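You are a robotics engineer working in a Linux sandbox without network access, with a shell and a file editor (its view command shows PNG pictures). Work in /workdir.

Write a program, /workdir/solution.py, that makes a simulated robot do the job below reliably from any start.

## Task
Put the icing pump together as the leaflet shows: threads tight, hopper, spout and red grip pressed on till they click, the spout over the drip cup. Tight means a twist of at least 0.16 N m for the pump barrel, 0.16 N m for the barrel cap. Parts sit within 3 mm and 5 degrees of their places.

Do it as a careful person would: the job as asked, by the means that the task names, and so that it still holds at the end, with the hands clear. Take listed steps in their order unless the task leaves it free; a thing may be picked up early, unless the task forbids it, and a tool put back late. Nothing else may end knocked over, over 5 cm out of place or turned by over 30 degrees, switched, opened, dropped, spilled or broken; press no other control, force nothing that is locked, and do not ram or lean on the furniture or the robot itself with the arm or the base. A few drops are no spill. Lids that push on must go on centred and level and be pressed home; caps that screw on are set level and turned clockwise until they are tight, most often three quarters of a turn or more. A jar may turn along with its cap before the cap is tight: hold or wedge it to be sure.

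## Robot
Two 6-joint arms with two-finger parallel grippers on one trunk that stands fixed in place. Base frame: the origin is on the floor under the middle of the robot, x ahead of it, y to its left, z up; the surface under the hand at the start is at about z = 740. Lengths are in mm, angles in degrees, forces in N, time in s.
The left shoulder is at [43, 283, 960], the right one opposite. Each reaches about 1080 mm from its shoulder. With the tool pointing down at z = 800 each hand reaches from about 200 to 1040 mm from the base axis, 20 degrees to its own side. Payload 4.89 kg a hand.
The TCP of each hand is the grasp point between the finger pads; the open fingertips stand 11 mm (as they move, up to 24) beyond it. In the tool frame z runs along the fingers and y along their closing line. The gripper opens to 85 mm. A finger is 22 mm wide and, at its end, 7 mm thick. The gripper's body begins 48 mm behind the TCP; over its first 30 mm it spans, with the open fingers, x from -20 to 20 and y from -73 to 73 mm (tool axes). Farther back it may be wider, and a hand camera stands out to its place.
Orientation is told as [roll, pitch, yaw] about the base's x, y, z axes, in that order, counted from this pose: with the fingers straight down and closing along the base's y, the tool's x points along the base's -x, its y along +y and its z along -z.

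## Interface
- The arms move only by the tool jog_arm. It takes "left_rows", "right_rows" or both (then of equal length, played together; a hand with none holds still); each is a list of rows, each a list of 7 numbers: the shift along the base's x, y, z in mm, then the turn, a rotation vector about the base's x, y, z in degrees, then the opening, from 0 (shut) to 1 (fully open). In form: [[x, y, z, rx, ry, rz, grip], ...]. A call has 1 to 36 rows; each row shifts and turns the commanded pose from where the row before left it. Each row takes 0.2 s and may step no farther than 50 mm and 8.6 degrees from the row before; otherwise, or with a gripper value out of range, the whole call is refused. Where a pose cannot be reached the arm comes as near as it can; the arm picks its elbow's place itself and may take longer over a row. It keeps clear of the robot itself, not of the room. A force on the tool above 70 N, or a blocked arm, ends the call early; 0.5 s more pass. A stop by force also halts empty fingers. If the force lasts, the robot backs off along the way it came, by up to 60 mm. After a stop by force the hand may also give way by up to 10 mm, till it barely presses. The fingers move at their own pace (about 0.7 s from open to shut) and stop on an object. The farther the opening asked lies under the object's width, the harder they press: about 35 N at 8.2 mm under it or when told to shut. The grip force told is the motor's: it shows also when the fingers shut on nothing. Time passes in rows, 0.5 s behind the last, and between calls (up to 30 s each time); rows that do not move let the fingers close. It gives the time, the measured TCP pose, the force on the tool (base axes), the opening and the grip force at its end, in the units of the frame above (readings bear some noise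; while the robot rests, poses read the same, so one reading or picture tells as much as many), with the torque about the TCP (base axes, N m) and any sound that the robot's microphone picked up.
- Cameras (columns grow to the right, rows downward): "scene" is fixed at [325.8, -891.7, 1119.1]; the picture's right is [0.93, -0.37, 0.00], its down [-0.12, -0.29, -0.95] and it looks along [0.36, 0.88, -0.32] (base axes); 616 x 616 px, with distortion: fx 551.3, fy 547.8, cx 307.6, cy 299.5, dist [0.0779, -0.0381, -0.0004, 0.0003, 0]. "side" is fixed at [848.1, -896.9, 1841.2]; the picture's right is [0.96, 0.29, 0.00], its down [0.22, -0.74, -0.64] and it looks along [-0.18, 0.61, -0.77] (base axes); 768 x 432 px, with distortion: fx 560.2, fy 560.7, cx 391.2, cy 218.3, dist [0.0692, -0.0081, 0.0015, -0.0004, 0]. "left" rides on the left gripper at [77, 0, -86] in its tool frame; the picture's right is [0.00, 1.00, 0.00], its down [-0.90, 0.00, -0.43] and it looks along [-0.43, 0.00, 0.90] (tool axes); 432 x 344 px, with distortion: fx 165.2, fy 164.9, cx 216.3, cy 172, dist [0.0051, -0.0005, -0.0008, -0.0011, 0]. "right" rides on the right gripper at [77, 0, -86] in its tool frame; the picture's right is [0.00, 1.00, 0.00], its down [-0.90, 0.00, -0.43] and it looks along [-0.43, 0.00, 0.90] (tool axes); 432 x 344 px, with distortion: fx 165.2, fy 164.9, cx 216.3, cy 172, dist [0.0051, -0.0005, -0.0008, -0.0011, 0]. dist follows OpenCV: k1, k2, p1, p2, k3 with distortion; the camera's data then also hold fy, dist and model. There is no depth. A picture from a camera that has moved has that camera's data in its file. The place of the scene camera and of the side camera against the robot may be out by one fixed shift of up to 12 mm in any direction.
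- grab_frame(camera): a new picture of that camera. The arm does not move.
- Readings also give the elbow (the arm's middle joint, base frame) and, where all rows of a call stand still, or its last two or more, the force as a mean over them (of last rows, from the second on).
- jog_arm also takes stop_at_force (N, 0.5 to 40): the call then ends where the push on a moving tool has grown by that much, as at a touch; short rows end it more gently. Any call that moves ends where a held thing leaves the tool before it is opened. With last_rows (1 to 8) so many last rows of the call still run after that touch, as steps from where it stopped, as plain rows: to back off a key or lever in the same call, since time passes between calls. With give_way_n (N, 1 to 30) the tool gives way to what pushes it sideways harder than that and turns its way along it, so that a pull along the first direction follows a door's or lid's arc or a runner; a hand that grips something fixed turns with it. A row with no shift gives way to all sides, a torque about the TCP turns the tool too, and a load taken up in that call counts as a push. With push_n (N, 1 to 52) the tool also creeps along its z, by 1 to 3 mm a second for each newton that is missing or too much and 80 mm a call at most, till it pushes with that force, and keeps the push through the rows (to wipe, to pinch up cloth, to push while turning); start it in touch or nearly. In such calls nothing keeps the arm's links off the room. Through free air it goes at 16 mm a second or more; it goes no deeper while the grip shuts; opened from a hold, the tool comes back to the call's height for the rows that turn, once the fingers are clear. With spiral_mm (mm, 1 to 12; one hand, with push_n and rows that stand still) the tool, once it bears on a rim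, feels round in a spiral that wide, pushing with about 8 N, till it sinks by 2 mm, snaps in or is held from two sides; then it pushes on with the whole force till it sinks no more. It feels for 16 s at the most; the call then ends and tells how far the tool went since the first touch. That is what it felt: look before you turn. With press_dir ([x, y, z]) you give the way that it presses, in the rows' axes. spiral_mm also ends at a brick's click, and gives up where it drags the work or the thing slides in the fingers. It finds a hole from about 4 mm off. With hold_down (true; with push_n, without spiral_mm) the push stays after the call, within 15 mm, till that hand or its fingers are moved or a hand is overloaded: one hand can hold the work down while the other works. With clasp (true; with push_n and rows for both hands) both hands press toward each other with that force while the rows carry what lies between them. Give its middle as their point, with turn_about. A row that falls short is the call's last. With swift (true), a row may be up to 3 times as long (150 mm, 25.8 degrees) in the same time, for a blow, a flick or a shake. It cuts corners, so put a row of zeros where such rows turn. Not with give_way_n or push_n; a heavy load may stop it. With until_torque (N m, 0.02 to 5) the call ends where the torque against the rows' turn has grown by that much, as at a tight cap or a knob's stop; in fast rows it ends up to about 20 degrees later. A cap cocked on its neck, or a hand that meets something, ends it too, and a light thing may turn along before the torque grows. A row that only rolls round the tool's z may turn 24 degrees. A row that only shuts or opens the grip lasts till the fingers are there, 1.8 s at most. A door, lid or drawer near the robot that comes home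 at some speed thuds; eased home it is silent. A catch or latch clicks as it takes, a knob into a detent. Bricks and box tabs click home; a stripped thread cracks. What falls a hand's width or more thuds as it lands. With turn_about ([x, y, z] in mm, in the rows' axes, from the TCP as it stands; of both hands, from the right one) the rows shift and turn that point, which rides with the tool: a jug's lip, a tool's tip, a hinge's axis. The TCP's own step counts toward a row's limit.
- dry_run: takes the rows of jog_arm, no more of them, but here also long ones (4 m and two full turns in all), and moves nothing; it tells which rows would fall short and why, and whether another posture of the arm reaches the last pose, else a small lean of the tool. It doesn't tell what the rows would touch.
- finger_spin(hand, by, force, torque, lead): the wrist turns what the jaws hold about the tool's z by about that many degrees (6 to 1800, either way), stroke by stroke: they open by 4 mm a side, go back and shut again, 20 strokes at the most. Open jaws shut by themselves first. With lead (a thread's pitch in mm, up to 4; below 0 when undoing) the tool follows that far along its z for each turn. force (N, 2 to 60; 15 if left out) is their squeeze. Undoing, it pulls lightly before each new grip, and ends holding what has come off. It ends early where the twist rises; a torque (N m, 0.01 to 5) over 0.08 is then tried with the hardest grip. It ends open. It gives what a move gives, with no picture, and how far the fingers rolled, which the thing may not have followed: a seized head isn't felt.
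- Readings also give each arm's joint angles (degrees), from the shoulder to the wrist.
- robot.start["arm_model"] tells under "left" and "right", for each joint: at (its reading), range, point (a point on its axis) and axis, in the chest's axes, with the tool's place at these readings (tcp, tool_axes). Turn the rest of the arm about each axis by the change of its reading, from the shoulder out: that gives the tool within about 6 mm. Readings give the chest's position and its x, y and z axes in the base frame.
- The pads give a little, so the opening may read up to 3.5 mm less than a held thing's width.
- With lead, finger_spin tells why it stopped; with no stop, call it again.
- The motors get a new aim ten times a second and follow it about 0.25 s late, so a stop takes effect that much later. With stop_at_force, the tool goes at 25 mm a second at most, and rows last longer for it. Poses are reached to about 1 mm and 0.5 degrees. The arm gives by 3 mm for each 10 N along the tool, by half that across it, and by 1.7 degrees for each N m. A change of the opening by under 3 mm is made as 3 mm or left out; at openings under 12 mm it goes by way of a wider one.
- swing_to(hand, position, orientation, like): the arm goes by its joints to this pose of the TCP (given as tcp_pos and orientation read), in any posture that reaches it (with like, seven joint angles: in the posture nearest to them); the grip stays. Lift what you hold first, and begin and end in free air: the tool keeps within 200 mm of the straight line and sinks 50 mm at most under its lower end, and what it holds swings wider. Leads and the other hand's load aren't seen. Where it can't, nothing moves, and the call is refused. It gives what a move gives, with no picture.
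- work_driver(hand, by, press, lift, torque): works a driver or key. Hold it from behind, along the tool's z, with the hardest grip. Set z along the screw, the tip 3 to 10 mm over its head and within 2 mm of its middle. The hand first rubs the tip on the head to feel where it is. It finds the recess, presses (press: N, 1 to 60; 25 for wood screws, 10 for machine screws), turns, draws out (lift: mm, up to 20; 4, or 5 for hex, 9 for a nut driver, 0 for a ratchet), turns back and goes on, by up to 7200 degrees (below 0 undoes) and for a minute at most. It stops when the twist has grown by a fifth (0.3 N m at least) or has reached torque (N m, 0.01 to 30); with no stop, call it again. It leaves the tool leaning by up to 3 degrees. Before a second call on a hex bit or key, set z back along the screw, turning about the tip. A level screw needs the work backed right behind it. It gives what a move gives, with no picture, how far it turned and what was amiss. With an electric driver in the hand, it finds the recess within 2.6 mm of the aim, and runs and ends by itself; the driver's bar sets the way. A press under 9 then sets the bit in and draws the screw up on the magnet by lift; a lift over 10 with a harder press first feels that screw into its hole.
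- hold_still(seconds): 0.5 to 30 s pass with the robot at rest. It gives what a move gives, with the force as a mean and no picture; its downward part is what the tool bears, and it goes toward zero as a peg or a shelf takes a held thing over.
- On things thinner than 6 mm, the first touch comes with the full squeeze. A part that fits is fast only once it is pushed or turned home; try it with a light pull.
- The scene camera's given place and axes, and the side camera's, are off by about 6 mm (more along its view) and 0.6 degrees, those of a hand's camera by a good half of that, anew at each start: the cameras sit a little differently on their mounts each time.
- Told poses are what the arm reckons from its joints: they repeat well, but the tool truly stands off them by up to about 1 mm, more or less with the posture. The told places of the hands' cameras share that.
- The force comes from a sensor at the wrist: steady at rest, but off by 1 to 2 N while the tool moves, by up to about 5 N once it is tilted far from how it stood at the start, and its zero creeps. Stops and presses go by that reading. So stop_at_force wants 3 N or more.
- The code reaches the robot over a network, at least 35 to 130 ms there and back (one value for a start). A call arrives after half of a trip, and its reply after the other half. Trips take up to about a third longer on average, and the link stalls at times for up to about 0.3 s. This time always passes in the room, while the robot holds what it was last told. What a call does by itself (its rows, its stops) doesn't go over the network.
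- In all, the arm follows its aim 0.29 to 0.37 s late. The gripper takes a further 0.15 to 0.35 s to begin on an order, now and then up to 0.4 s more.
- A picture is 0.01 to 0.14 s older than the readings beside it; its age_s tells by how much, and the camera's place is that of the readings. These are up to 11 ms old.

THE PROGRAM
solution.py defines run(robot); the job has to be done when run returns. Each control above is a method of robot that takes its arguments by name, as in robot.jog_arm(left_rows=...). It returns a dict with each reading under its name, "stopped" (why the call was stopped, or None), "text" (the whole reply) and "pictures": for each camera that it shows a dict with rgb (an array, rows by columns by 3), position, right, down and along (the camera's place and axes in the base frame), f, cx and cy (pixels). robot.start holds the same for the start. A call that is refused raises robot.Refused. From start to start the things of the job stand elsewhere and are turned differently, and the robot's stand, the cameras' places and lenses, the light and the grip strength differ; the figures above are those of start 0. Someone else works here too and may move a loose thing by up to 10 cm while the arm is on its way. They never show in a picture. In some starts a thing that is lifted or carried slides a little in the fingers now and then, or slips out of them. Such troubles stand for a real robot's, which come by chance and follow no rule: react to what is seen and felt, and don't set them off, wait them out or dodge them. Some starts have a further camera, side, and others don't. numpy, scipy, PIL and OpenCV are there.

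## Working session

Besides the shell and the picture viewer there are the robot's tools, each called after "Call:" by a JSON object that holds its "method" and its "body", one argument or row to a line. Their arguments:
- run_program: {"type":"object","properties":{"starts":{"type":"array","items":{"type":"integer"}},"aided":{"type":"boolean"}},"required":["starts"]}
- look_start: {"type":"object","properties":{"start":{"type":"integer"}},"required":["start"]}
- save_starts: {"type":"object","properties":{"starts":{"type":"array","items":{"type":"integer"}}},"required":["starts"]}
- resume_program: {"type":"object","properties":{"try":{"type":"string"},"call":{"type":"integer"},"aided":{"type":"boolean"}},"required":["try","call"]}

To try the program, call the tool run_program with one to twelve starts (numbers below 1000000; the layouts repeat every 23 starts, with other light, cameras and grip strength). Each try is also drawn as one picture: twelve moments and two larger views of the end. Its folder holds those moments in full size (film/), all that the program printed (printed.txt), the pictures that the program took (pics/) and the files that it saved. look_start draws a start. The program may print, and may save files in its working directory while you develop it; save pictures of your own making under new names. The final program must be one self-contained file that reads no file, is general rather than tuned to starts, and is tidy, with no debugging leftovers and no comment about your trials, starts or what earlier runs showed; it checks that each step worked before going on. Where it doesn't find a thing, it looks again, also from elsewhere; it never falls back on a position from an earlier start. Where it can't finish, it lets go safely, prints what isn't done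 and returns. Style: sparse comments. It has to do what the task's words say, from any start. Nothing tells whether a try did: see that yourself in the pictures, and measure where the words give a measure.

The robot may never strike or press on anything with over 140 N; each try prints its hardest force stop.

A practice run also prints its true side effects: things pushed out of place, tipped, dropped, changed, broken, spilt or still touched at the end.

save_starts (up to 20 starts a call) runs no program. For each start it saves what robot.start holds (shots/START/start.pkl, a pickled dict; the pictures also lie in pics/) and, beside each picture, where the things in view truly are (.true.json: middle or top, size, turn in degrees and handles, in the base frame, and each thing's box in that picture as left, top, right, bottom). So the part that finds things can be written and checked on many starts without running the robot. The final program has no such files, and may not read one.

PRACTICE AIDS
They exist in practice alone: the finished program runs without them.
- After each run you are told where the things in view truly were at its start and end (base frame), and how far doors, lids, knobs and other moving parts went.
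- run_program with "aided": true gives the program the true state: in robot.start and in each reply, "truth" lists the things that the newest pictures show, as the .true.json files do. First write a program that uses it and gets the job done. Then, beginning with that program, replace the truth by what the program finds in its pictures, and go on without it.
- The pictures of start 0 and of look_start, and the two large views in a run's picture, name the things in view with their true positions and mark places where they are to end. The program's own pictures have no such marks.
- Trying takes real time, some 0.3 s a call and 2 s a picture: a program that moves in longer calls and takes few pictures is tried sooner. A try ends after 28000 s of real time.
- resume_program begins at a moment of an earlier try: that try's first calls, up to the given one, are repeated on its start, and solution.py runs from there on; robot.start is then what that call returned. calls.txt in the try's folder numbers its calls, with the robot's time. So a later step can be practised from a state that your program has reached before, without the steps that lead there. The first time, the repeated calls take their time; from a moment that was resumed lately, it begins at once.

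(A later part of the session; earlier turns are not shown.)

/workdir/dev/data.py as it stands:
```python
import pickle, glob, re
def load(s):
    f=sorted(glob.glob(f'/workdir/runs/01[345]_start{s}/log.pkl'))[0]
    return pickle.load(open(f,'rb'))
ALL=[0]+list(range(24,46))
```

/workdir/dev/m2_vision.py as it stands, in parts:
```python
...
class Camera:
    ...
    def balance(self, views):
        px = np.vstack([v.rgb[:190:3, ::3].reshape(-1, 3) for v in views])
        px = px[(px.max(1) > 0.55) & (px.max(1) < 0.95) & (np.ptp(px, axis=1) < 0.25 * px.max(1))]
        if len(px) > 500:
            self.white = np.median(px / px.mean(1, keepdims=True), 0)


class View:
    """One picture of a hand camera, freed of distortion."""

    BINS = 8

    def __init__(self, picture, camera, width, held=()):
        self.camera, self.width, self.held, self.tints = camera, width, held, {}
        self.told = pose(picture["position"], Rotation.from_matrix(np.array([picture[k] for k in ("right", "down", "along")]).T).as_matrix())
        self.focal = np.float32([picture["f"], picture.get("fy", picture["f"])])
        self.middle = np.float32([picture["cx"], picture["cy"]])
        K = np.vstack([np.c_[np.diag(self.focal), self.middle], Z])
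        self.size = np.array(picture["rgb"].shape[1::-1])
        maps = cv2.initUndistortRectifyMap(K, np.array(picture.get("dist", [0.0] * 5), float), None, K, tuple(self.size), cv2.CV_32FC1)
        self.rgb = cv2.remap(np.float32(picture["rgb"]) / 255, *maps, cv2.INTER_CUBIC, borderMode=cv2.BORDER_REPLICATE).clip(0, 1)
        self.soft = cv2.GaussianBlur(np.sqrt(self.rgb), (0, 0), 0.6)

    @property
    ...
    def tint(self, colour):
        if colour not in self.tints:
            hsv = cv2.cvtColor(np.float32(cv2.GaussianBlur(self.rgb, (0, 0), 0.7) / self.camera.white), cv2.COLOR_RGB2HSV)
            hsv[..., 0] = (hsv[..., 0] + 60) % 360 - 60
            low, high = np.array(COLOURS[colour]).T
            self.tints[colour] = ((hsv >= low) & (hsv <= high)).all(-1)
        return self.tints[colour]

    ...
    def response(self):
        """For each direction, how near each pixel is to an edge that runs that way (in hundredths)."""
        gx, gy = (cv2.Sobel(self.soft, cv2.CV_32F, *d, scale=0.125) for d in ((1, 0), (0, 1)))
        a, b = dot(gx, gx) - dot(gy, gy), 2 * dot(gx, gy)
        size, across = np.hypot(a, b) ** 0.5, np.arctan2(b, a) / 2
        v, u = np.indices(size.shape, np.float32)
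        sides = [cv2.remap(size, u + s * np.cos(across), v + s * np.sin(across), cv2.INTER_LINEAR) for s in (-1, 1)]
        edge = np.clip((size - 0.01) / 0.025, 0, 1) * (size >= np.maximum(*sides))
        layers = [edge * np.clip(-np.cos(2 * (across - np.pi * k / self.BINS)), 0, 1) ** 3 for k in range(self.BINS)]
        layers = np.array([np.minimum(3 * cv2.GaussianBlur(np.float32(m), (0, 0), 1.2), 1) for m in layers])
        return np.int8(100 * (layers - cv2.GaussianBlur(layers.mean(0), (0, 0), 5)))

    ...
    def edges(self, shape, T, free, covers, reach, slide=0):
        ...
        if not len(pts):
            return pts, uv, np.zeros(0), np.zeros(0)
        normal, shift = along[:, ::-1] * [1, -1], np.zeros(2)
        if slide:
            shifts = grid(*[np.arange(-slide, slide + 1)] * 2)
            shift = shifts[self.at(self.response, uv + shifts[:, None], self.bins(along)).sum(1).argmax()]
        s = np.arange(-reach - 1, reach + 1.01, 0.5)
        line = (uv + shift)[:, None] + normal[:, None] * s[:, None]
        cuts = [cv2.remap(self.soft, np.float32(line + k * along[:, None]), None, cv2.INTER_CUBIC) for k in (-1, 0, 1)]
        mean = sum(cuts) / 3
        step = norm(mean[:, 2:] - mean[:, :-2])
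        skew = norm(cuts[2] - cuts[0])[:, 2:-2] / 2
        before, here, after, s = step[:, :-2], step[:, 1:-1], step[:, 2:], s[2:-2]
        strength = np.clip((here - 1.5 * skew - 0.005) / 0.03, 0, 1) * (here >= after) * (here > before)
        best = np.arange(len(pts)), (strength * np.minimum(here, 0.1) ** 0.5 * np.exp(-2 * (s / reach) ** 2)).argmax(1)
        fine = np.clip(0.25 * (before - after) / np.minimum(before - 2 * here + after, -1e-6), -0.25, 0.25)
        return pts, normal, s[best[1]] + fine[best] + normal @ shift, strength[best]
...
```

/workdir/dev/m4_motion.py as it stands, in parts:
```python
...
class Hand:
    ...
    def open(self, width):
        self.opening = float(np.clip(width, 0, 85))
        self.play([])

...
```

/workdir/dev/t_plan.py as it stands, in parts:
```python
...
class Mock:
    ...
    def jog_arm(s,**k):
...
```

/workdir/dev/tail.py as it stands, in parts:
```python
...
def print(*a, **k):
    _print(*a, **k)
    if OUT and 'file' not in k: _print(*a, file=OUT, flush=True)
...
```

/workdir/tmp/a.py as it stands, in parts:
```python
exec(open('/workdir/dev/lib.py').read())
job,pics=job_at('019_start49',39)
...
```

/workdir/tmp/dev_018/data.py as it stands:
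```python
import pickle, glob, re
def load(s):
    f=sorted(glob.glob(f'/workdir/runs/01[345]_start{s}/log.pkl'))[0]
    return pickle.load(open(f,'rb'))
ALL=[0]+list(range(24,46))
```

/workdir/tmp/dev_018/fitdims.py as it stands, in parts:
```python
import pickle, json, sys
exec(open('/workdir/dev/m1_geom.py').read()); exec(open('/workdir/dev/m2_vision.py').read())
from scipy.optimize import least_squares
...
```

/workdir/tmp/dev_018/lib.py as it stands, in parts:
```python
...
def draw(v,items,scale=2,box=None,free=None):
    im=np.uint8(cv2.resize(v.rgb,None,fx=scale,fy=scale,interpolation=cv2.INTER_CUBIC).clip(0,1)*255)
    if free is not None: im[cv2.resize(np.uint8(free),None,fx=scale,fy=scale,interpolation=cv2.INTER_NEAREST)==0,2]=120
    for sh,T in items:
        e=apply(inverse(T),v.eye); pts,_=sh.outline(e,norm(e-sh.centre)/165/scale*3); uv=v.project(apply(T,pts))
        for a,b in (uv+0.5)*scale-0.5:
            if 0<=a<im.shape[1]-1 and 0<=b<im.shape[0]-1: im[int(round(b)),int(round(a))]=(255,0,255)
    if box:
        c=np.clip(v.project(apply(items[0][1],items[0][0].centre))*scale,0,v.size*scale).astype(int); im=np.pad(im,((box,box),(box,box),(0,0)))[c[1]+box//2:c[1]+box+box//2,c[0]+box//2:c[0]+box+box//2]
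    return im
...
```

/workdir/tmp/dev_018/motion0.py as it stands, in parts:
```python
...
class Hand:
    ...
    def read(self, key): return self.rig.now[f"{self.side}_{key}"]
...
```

View /workdir/tmp/m.png

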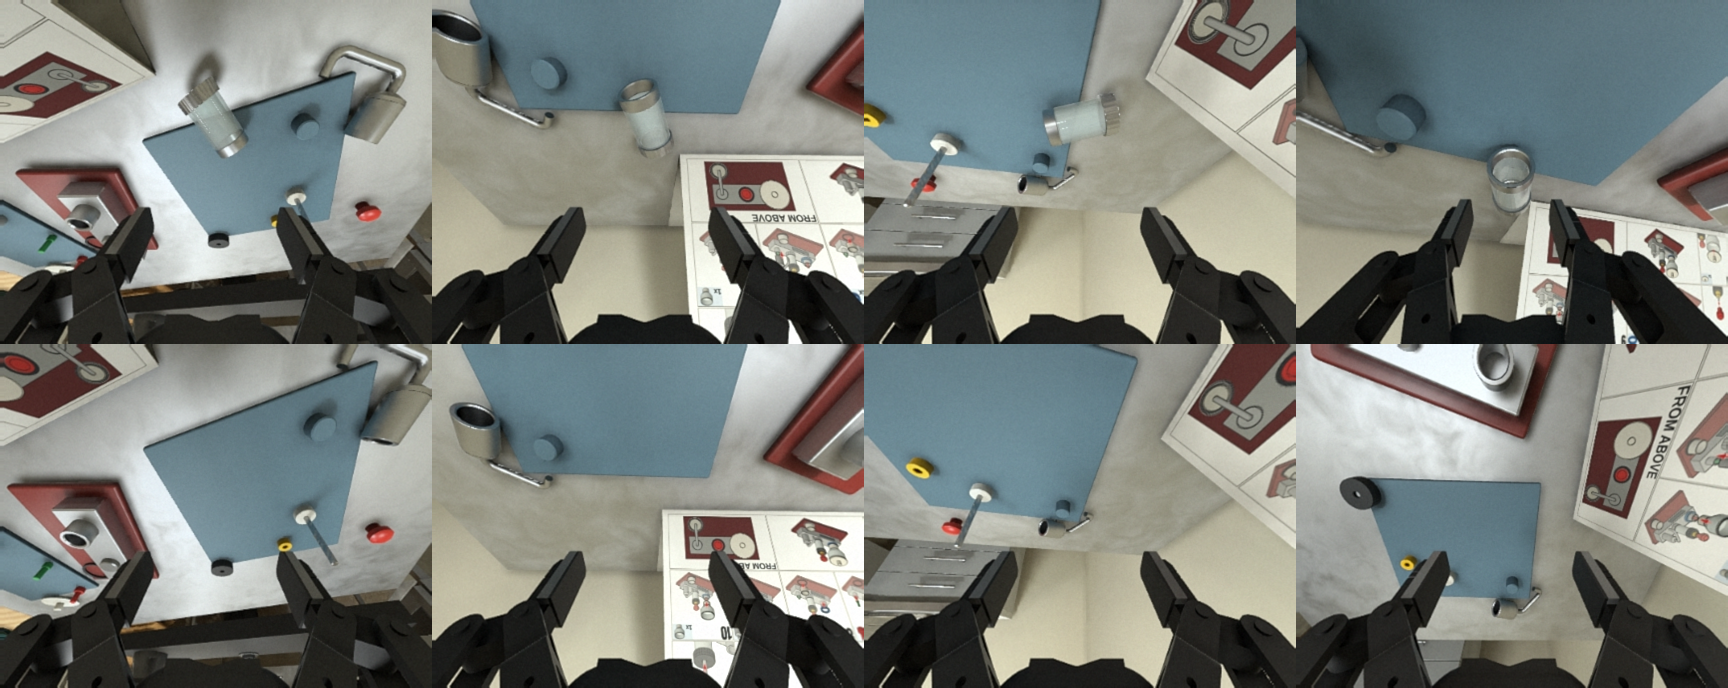

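```bash
cd /workdir && tail -3 runs/019_start51/dbg.txt runs/019_start55/dbg.txt runs/019_start56/dbg.txt runs/019_start58/dbg.txt | cut -c1-200; free -g; cat > solution.py <<'E'
import numpy as np
def show(tag, r):
    t = [t for t in r.get('truth') or [] if t['name'] == 'pump barrel']
    print(tag, round(r['time_s'], 1), r['right_tcp_pos'], r['right_width'], r['right_grip_force'], r['right_force'], r.get('stopped'), r.get('heard'), [(a['centre'], a['tilt'], a['yaw']) for a in t])
def run(robot):
    show('start', robot.start)
    for k in range(14):
        r = robot.jog_arm(right_rows=[[-6, 0, 3 if k < 3 else 0, 0, 0, 0, 0]] * 2)
        show('jog', r)
        if k % 2 or r['stopped']: show('pic', robot.grab_frame(camera='right'))
        if r['stopped']: break
    for k in range(5): show('pic', robot.grab_frame(camera='right'))
E
```

```text
               total        used        free      shared  buff/cache   available
Mem:               3           0           3           0           0           3
Swap:              0           0           0tail: option used in invalid context -- 3
```

Call:
{"method": "resume_program", "body": {
  "try": "019_start49",
  "call": 81,
  "aided": true
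}}

```text
start 49: the program crashed; ended at 190 s after 3 calls; force stops 0; side effects: pump barrel is still touched; picture: runs/020_start49/film.png
truly, at the start (base frame, mm): pump base middle [714.0, 98.0, 777.0], turned 161.0 degrees; inlet valve middle [587.0, 296.0, 769.0], turned 27.0 degrees; outlet valve middle [699.0, 265.0, 769.0], turned 81.0 degrees; gasket ring middle [708.0, 504.0, 754.0], turned 27.0 degrees; hopper lid middle [545.0, 419.0, 761.0], turned 113.0 degrees; drip cup middle [797.0, 307.0, 765.0], turned -90.0 degrees; piston middle [663.0, -269.0, 800.0], turned 49.0 degrees; stroke collar middle [597.0, -232.0, 757.0], turned 0.0 degrees; hopper middle [796.0, 395.0, 794.0], turned -9.0 degrees; pump barrel middle [838.0, -190.0, 769.0], turned 61.0 degrees; barrel cap middle [560.0, -94.0, 758.0], turned 115.0 degrees; plunger grip middle [570.0, -393.0, 755.0], turned -107.0 degrees; spout middle [807.0, -340.0, 755.0], turned -18.0 degrees; barrel board middle [695.0, -208.0, 756.0], turned -92.0 degrees; hopper board middle [713.0, 382.0, 751.0], turned -90.0 degrees
truly, at the end (base frame, mm): pump base middle [714.0, 98.0, 777.0], turned 161.0 degrees; inlet valve middle [587.0, 296.0, 769.0], turned 27.0 degrees; outlet valve middle [699.0, 265.0, 769.0], turned 81.0 degrees; gasket ring middle [708.0, 504.0, 754.0], turned 27.0 degrees; hopper lid middle [545.0, 419.0, 761.0], turned 113.0 degrees; drip cup middle [797.0, 307.0, 765.0], turned -90.0 degrees; piston middle [663.0, -269.0, 800.0], turned 49.0 degrees; stroke collar middle [597.0, -232.0, 757.0], turned 0.0 degrees; hopper middle [796.0, 395.0, 794.0], turned -9.0 degrees; pump barrel middle [814.0, -190.0, 791.0], turned 61.0 degrees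; barrel cap middle [560.0, -94.0, 758.0], turned 115.0 degrees; plunger grip middle [570.0, -393.0, 755.0], turned -107.0 degrees; spout middle [807.0, -340.0, 755.0], turned -18.0 degrees; barrel board middle [695.0, -208.0, 756.0], turned -92.0 degrees; pump leaflet middle [997.0, 64.0, 873.0], turned -91.0 degrees; hopper board middle [713.0, 382.0, 751.0], turned -90.0 degrees
start 187.6 [824.3, -194.6, 792.7] 39.1 35.5 [0.9, -0.3, -1.7] None None [([838.0, -191.0, 779.0], 78, 61.0)]
jog 188.8 [812.0, -194.7, 798.5] 39.1 35.0 [1.3, 0.1, -1.0] None None [([826.0, -191.0, 785.0], 78, 61.0)]
jog 190.0 [800.5, -193.9, 804.6] 39.1 35.5 [0.9, 0.2, -0.7] None None [([814.0, -190.0, 791.0], 78, 61.0)]
Traceback (most recent call last):
  File "solution.py", line 10, in run
    if k % 2 or r['stopped']: show('pic', robot.grab_frame(camera='right'))
                              ~~~~^^^^^^^^^^^^^^^^^^^^^^^^^^^^^^^^^^^^^^^^^
  File "solution.py", line 4, in show
    print(tag, round(r['time_s'], 1), r['right_tcp_pos'], r['right_width'], r['right_grip_force'], r['right_force'], r.get('stopped'), r.get('heard'), [(a['centre'], a['tilt'], a['yaw']) for a in t])
                     ~^^^^^^^^^^
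KeyError: 'time_s'
```

```bash
cd /workdir && for s in 51 55 56 58; do echo $s; tail -n2 runs/019_start$s/dbg.txt | cut -c1-200; ls -la --time-style=full-iso runs/019_start$s/dbg.txt; done; cat > solution.py <<'E'
import numpy as np
def show(tag, r):
    t = [t for t in r.get('truth') or [] if t['name'] == 'pump barrel']
    print(tag, *[r.get(k) for k in ('time_s', 'right_tcp_pos', 'right_width', 'right_grip_force', 'right_force', 'stopped', 'heard')], [(a['centre'], a['tilt'], a['yaw']) for a in t])
def run(robot):
    show('start', robot.start)
    for k in range(14):
        r = robot.jog_arm(right_rows=[[-6, 0, 3 if k < 3 else 0, 0, 0, 0, 0]] * 2)
        show('jog', r)
        if r['stopped'] or r['right_width'] < 30: break
    for k in range(8): show('pic', robot.grab_frame(camera='right'))
E
```

```text
51
  [67 p32 147s] guess lid [555.1 383.  765. ] t0 {err [0.1 0.  0. ] 0} [0.64 0.63 0.17 0.16 0.14 0.11]
  [67 p32 147s] guess hopper [750.3 399.7 794.2] t0 {err [ 0.3 -0.3  0.2] 0} [0.60 0.27 0.21 0.16 0.15 0.07]
-rw-r--r-- 1 agent agent 1548 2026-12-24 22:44:59.649247240 +0000 runs/019_start51/dbg.txt
55
  [67 p32 146s] guess piston [ 604.  -136.2  799.7] t0 {err [-0.   0.8 -0.3] 0} [0.60 0.60 0.33 0.13 0.13 0.12]
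  [67 p32 146s] guess barrel [ 605.8 -323.1  760.7] t92 {err [ 0.8 -1.1 -1.3] -0} [0.48 0.33 0.20 0.20 0.17 0.14]
-rw-r--r-- 1 agent agent 1875 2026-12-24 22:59:31.981279123 +0000 runs/019_start55/dbg.txt
56
  [67 p32 148s] guess cup [801.2 353.1 765.1] t0 {err [-1.8  0.1  0.1] 0} [0.77 0.55 0.33 0.25 0.25 0.21]
  [67 p32 148s] guess piston [ 685.1 -309.   799.7] t0 {err [ 0.1  0.  -0.3] 0} [0.72 0.72 0.34 0.25 0.15 0.07]
-rw-r--r-- 1 agent agent 1776 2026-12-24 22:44:52.765246989 +0000 runs/019_start56/dbg.txt
58
  [67 p32 141s] guess piston [ 674.4 -353.9  799.8] t0 {err [ 0.4  0.1 -0.2] 0} [0.64 0.32 0.31 0.31 0.28 0.24]
  [67 p32 141s] guess barrel [ 849.  -435.4  761.4] t92 {err [ 1.  -0.4 -0.6] 0} [0.43 0.25 0.23 0.23 0.15 0.08]
-rw-r--r-- 1 agent agent 1880 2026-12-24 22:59:12.285278404 +0000 runs/019_start58/dbg.txt
```

Call:
{"method": "resume_program", "body": {
  "try": "019_start49",
  "call": 81,
  "aided": true
}}

```text
start 49: the program ran to its end; ended at 206 s after 22 calls; force stops 0; side effects: pump barrel is still touched; picture: runs/021_start49/film.png
truly, at the start (base frame, mm): pump base middle [714.0, 98.0, 777.0], turned 161.0 degrees; inlet valve middle [587.0, 296.0, 769.0], turned 27.0 degrees; outlet valve middle [699.0, 265.0, 769.0], turned 81.0 degrees; gasket ring middle [708.0, 504.0, 754.0], turned 27.0 degrees; hopper lid middle [545.0, 419.0, 761.0], turned 113.0 degrees; drip cup middle [797.0, 307.0, 765.0], turned -90.0 degrees; piston middle [663.0, -269.0, 800.0], turned 49.0 degrees; stroke collar middle [597.0, -232.0, 757.0], turned 0.0 degrees; hopper middle [796.0, 395.0, 794.0], turned -9.0 degrees; pump barrel middle [838.0, -190.0, 769.0], turned 61.0 degrees; barrel cap middle [560.0, -94.0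, 758.0], turned 115.0 degrees; plunger grip middle [570.0, -393.0, 755.0], turned -107.0 degrees; spout middle [807.0, -340.0, 755.0], turned -18.0 degrees; barrel board middle [695.0, -208.0, 756.0], turned -92.0 degrees; hopper board middle [713.0, 382.0, 751.0], turned -90.0 degrees
truly, at the end (base frame, mm): pump base middle [714.0, 98.0, 777.0], turned 161.0 degrees; inlet valve middle [587.0, 296.0, 769.0], turned 27.0 degrees; outlet valve middle [699.0, 265.0, 769.0], turned 81.0 degrees; gasket ring middle [708.0, 504.0, 754.0], turned 27.0 degrees; hopper lid middle [545.0, 419.0, 761.0], turned 113.0 degrees; drip cup middle [797.0, 307.0, 765.0], turned -90.0 degrees; piston middle [663.0, -269.0, 800.0], turned 49.0 degrees; stroke collar middle [597.0, -232.0, 757.0], turned 0.0 degrees; hopper middle [796.0, 395.0, 794.0], turned -9.0 degrees; pump barrel middle [670.0, -190.0, 797.0], turned 61.0 degrees; barrel cap middle [560.0, -94.0, 758.0], turned 115.0 degrees; plunger grip middle [570.0, -393.0, 755.0], turned -107.0 degrees; spout middle [807.0, -340.0, 755.0], turned -18.0 degrees; barrel board middle [695.0, -208.0, 756.0], turned -92.0 degrees; pump leaflet middle [997.0, 64.0, 873.0], turned -91.0 degrees; hopper board middle [713.0, 382.0, 751.0], turned -90.0 degrees
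start 187.6 [824.3, -194.6, 792.7] 39.1 35.5 [0.9, -0.3, -1.7] None None [([838.0, -191.0, 779.0], 78, 61.0)]
jog 188.8 [812.0, -194.7, 798.5] 39.1 35.0 [1.3, 0.1, -1.0] None None [([826.0, -191.0, 785.0], 78, 61.0)]
jog 190.0 [800.5, -193.9, 804.6] 39.1 35.5 [0.9, 0.2, -0.7] None None [([814.0, -190.0, 791.0], 78, 61.0)]
jog 191.2 [788.6, -194.2, 810.7] 39.1 35.2 [1.1, 0.1, -1.6] None None [([802.0, -190.0, 797.0], 78, 61.0)]
jog 192.3 [776.6, -194.3, 810.3] 39.1 35.4 [1.0, 0.6, -1.1] None None [([790.0, -190.0, 797.0], 78, 61.0)]
jog 193.5 [764.4, -194.5, 810.8] 39.1 35.6 [1.0, 0.3, -1.4] None None [([778.0, -191.0, 797.0], 78, 61.0)]
jog 194.7 [752.0, -194.0, 810.5] 39.1 35.7 [0.9, 0.6, -1.5] None None [([766.0, -190.0, 797.0], 78, 61.0)]
jog 195.9 [740.2, -194.5, 810.4] 39.1 35.3 [0.9, 0.4, -1.5] None None [([754.0, -191.0, 797.0], 78, 61.0)]
jog 197.1 [728.9, -193.9, 810.7] 39.1 35.6 [1.1, 0.0, -1.6] None None [([742.0, -190.0, 797.0], 79, 61.0)]
jog 198.3 [716.2, -194.1, 811.0] 39.1 35.8 [1.3, -0.2, -1.6] None None [([730.0, -190.0, 797.0], 78, 61.0)]
jog 199.4 [704.5, -194.4, 811.3] 39.1 35.5 [0.7, -0.5, -1.1] None None [([718.0, -191.0, 798.0], 79, 61.0)]
jog 200.6 [692.3, -194.6, 810.7] 39.1 35.3 [1.0, 0.1, -1.0] None None [([706.0, -191.0, 797.0], 78, 61.0)]
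jog 201.8 [679.9, -194.8, 810.5] 39.1 35.2 [1.2, 0.1, -0.7] None None [([694.0, -191.0, 797.0], 78, 61.0)]
jog 203.0 [668.1, -194.4, 810.3] 39.1 35.4 [0.8, 0.2, -0.6] None None [([682.0, -191.0, 797.0], 78, 61.0)]
jog 204.2 [656.5, -193.7, 810.8] 39.1 35.2 [1.1, 0.3, -1.2] None None [([670.0, -190.0, 797.0], 78, 61.0)]
pic None None None None None None None [([670.0, -190.0, 797.0], 78, 61.0)]
pic None None None None None None None [([670.0, -190.0, 797.0], 78, 61.0)]
pic None None None None None None None [([670.0, -190.0, 797.0], 78, 61.0)]
pic None None None None None None None [([670.0, -190.0, 797.0], 78, 61.0)]
pic None None None None None None None [([670.0, -190.0, 797.0], 78, 61.0)]
pic None None None None None None None [([670.0, -190.0, 797.0], 78, 61.0)]
pic None None None None None None None [([670.0, -190.0, 797.0], 78, 61.0)]
pic None None None None None None None [([670.0, -190.0, 797.0], 78, 61.0)]
```

```bash
cd /workdir && cat > solution.py <<'E'
import numpy as np
def show(tag, r):
    t = [t for t in r.get('truth') or [] if t['name'] == 'pump barrel']
    print(tag, *[r.get(k) for k in ('time_s', 'right_tcp_pos', 'right_orientation', 'right_width', 'right_grip_force', 'right_force', 'stopped', 'heard')], [(a['centre'], a['tilt'], a['yaw']) for a in t])
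def run(robot):
    show('start', robot.start)
    for k in range(10): show('pic', robot.grab_frame(camera='right'))
E
```

```text
(no output)
```

Call:
{"method": "resume_program", "body": {
  "try": "019_start49",
  "call": 82,
  "aided": true
}}

```text
start 49: the program ran to its end; ended at 196 s after 10 calls; force stops 0; side effects: pump barrel is still touched; picture: runs/022_start49/film.png
truly, at the start (base frame, mm): pump base middle [714.0, 98.0, 777.0], turned 161.0 degrees; inlet valve middle [587.0, 296.0, 769.0], turned 27.0 degrees; outlet valve middle [699.0, 265.0, 769.0], turned 81.0 degrees; gasket ring middle [708.0, 504.0, 754.0], turned 27.0 degrees; hopper lid middle [545.0, 419.0, 761.0], turned 113.0 degrees; drip cup middle [797.0, 307.0, 765.0], turned -90.0 degrees; piston middle [663.0, -269.0, 800.0], turned 49.0 degrees; stroke collar middle [597.0, -232.0, 757.0], turned 0.0 degrees; hopper middle [796.0, 395.0, 794.0], turned -9.0 degrees; pump barrel middle [838.0, -190.0, 769.0], turned 61.0 degrees; barrel cap middle [560.0, -94.0, 758.0], turned 115.0 degrees; plunger grip middle [570.0, -393.0, 755.0], turned -107.0 degrees; spout middle [807.0, -340.0, 755.0], turned -18.0 degrees; barrel board middle [695.0, -208.0, 756.0], turned -92.0 degrees; hopper board middle [713.0, 382.0, 751.0], turned -90.0 degrees
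truly, at the end (base frame, mm): pump base middle [714.0, 98.0, 777.0], turned 161.0 degrees; inlet valve middle [587.0, 296.0, 769.0], turned 27.0 degrees; outlet valve middle [699.0, 265.0, 769.0], turned 81.0 degrees; gasket ring middle [708.0, 504.0, 754.0], turned 27.0 degrees; hopper lid middle [545.0, 419.0, 761.0], turned 113.0 degrees; drip cup middle [797.0, 307.0, 765.0], turned -90.0 degrees; piston middle [663.0, -269.0, 800.0], turned 49.0 degrees; stroke collar middle [597.0, -232.0, 757.0], turned 0.0 degrees; hopper middle [796.0, 395.0, 794.0], turned -9.0 degrees; pump barrel middle [739.0, -138.0, 806.0], turned 161.0 degrees; barrel cap middle [560.0, -94.0, 758.0], turned 115.0 degrees; plunger grip middle [570.0, -393.0, 755.0], turned -107.0 degrees; spout middle [807.0, -340.0, 755.0], turned -18.0 degrees; barrel board middle [695.0, -208.0, 756.0], turned -92.0 degrees; pump leaflet middle [997.0, 64.0, 873.0], turned -91.0 degrees; hopper board middle [713.0, 382.0, 751.0], turned -90.0 degrees
start 194.2 [730.4, -132.3, 823.3] [0.1, 54.8, 149.9] 39.1 35.4 [1.8, 0.8, -0.8] None None [([739.0, -138.0, 806.0], 0, 161.0)]
pic None None None None None None None None [([739.0, -138.0, 806.0], 0, 161.0)]
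pic None None None None None None None None [([739.0, -138.0, 806.0], 0, 161.0)]
pic None None None None None None None None [([739.0, -138.0, 806.0], 0, 161.0)]
pic None None None None None None None None [([739.0, -138.0, 807.0], 0, 161.0)]
pic None None None None None None None None [([739.0, -138.0, 807.0], 0, 161.0)]
pic None None None None None None None None [([739.0, -138.0, 807.0], 0, 161.0)]
pic None None None None None None None None [([739.0, -138.0, 807.0], 0, 161.0)]
pic None None None None None None None None [([739.0, -138.0, 807.0], 0, 161.0)]
pic None None None None None None None None [([739.0, -138.0, 807.0], 0, 161.0)]
pic None None None None None None None None [([739.0, -138.0, 806.0], 0, 161.0)]
```

```bash
cd /workdir && python - <<'E'
def sub(f,a,b,n=1):
    s=open(f).read(); assert s.count(a)==n,(f,a,s.count(a)); open(f,'w').write(s.replace(a,b))
m2='/workdir/dev/m2_vision.py'
sub(m2,"v.rgb[:190:3, ::3].reshape(-1, 3) for v in views])","v.rgb[:190:3, ::3].reshape(-1, 3) / 255 for v in views])")
sub(m2,'''        self.rgb = cv2.remap(np.float32(picture["rgb"]) / 255, *maps, cv2.INTER_CUBIC, borderMode=cv2.BORDER_REPLICATE).clip(0, 1)
        self.soft = cv2.GaussianBlur(np.sqrt(self.rgb), (0, 0), 0.6)
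''','''        self.rgb = cv2.remap(np.uint8(picture["rgb"]), *maps, cv2.INTER_CUBIC, borderMode=cv2.BORDER_REPLICATE)
        self.soft = cv2.GaussianBlur(np.uint16(np.sqrt(self.rgb / 255) * self.WHITE), (0, 0), 0.6)
''')
sub(m2,"    BINS = 8\n","    BINS, WHITE = 8, 50000\n")
sub(m2,'''            hsv = cv2.cvtColor(np.float32(cv2.GaussianBlur(self.rgb, (0, 0), 0.7) / self.camera.white), cv2.COLOR_RGB2HSV)
''','''            rgb = cv2.GaussianBlur(np.float32(self.rgb / self.camera.white / 255), (0, 0), 0.7)
            hsv = cv2.cvtColor(rgb, cv2.COLOR_RGB2HSV)
''')
sub(m2,"self.tints[colour] = ((hsv >= low) & (hsv <= high)).all(-1)","self.tints = {colour: ((hsv >= low) & (hsv <= high)).all(-1)}")
sub(m2,"*d, scale=0.125)","*d, scale=0.125 / self.WHITE)")
sub(m2,"None, cv2.INTER_CUBIC) for k in (-1, 0, 1)]","None, cv2.INTER_CUBIC) / self.WHITE for k in (-1, 0, 1)]")
sub('/workdir/dev/lib.py',"cv2.resize(v.rgb,None","cv2.resize(np.float32(v.rgb)/255,None")
E
OMP_NUM_THREADS=1 OPENBLAS_NUM_THREADS=1 python dev/t_mem.py 019_start48 | cut -c1-170
```

```text
loaded 94/113 MB 0s
160/176 MB 7s  [0 p0 0s] flat base [660.1  83.8 776.6] t0 {err [-1.9 -3.2 -0.4] 0} 0.47
157/176 MB 8s  [0 p0 0s] flat leaflet [983.1 249.7 884.6] t4 {err [-10.9 169.7  11.6] 4} 0.32
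183/194 MB 9s  [0 p0 0s] calibrated base [661.3  86.2 780.4] t0 {err [-0.7 -0.8  3.4] 0} 0.70 [ 1.41 -0.69 -2.38] [0.04 0.16 0.05]
202/213 MB 10s  [0 p0 0s] calibrated base [662.2  85.  780.4] t0 {err [ 0.2 -2.   3.4] 0} 0.69 [-1.39  1.84 -5.55] [-0.21 -0.23  0.2 ]
204/220 MB 12s  [0 p0 0s] leaflet leaflet [992.2  78.6 871.5] t0 {err [-1.8 -1.4 -1.5] 0} 0.63
206/225 MB 16s  [0 p0 0s] flat barrel board [ 725.4 -228.4  755.7] t0 {err [-0.6 -1.4 -0.3] 0} 0.65
206/225 MB 21s  [0 p0 0s] flat hopper board [710.8 384.2 750.7] t0 {err [-0.2 -0.8 -0.3] 0} 0.61
217/225 MB 22s  [0 p0 0s] guess ring [700.3 369.  754.3] t0 {err [-0.7 -1.   0.3] 0} [0.82 0.30 0.28 0.26 0.26 0.21]
217/225 MB 23s  [0 p0 0s] guess collar [ 608.1 -196.3  757. ] t0 {err [ 0.1 -1.3 -0. ] 0} [0.76 0.37 0.36 0.27 0.27 0.27]
217/225 MB 25s  [0 p0 0s] guess outlet valve [721.6 282.9 768.8] t0 {err [-0.4 -1.1 -0.2] 0} [0.49 0.23 0.22 0.19 0.17 0.12]
218/225 MB 28s  [0 p0 0s] guess grip [ 641.9 -416.5  755. ] t0 {err [-1.1 -1.5  0. ] 0} [0.83 0.83 0.83 0.82 0.82 0.36]
218/225 MB 30s  [0 p0 0s] guess inlet valve [609.  201.7 748.4] t103 {err [-0.  -0.3 -1.6] 0} [0.53 0.31 0.27 0.26 0.08 0.06]
210/226 MB 33s  [0 p0 0s] guess cap [ 827.4 -233.5  757.9] t0 {err [-0.6 -1.5 -0.1] 0} [0.85 0.46 0.33 0.15 0.15 0.13]
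208/227 MB 37s  [0 p0 0s] guess lid [523.3 381.5 755. ] t0 {err [-0.7 -0.5  0. ] 0} [0.57 0.21 0.18 0.17 0.17 0.16]
212/228 MB 41s  [0 p0 0s] guess hopper [792.8 494.1 794.1] t0 {err [-0.2 -0.9  0.1] 0} [0.55 0.19 0.17 0.17 0.14 0.13]
211/228 MB 45s  [0 p0 0s] guess cup [796.6 310.4 765. ] t0 {err [-0.4 -0.6  0. ] 0} [0.80 0.60 0.44 0.40 0.21 0.14]
209/228 MB 47s  [0 p0 0s] guess piston [ 695.7 -137.6  799.8] t0 {err [-0.3 -1.6 -0.2] 0} [0.72 0.70 0.17 0.12 0.10 0.05]
212/229 MB 51s  [0 p0 0s] guess barrel [ 900.9 -185.4  761.6] t92 {err [-1.1 -1.4  0.6] -0} [0.43 0.33 0.22 0.16 0.15 0.13]
212/233 MB 57s  [0 p0 0s] guess spout [ 755.3 -379.3  757.4] t110 {err [-0.7 -1.3 -0.6] -4} [0.50 0.25 0.18 0.16 0.13 0.12]
```

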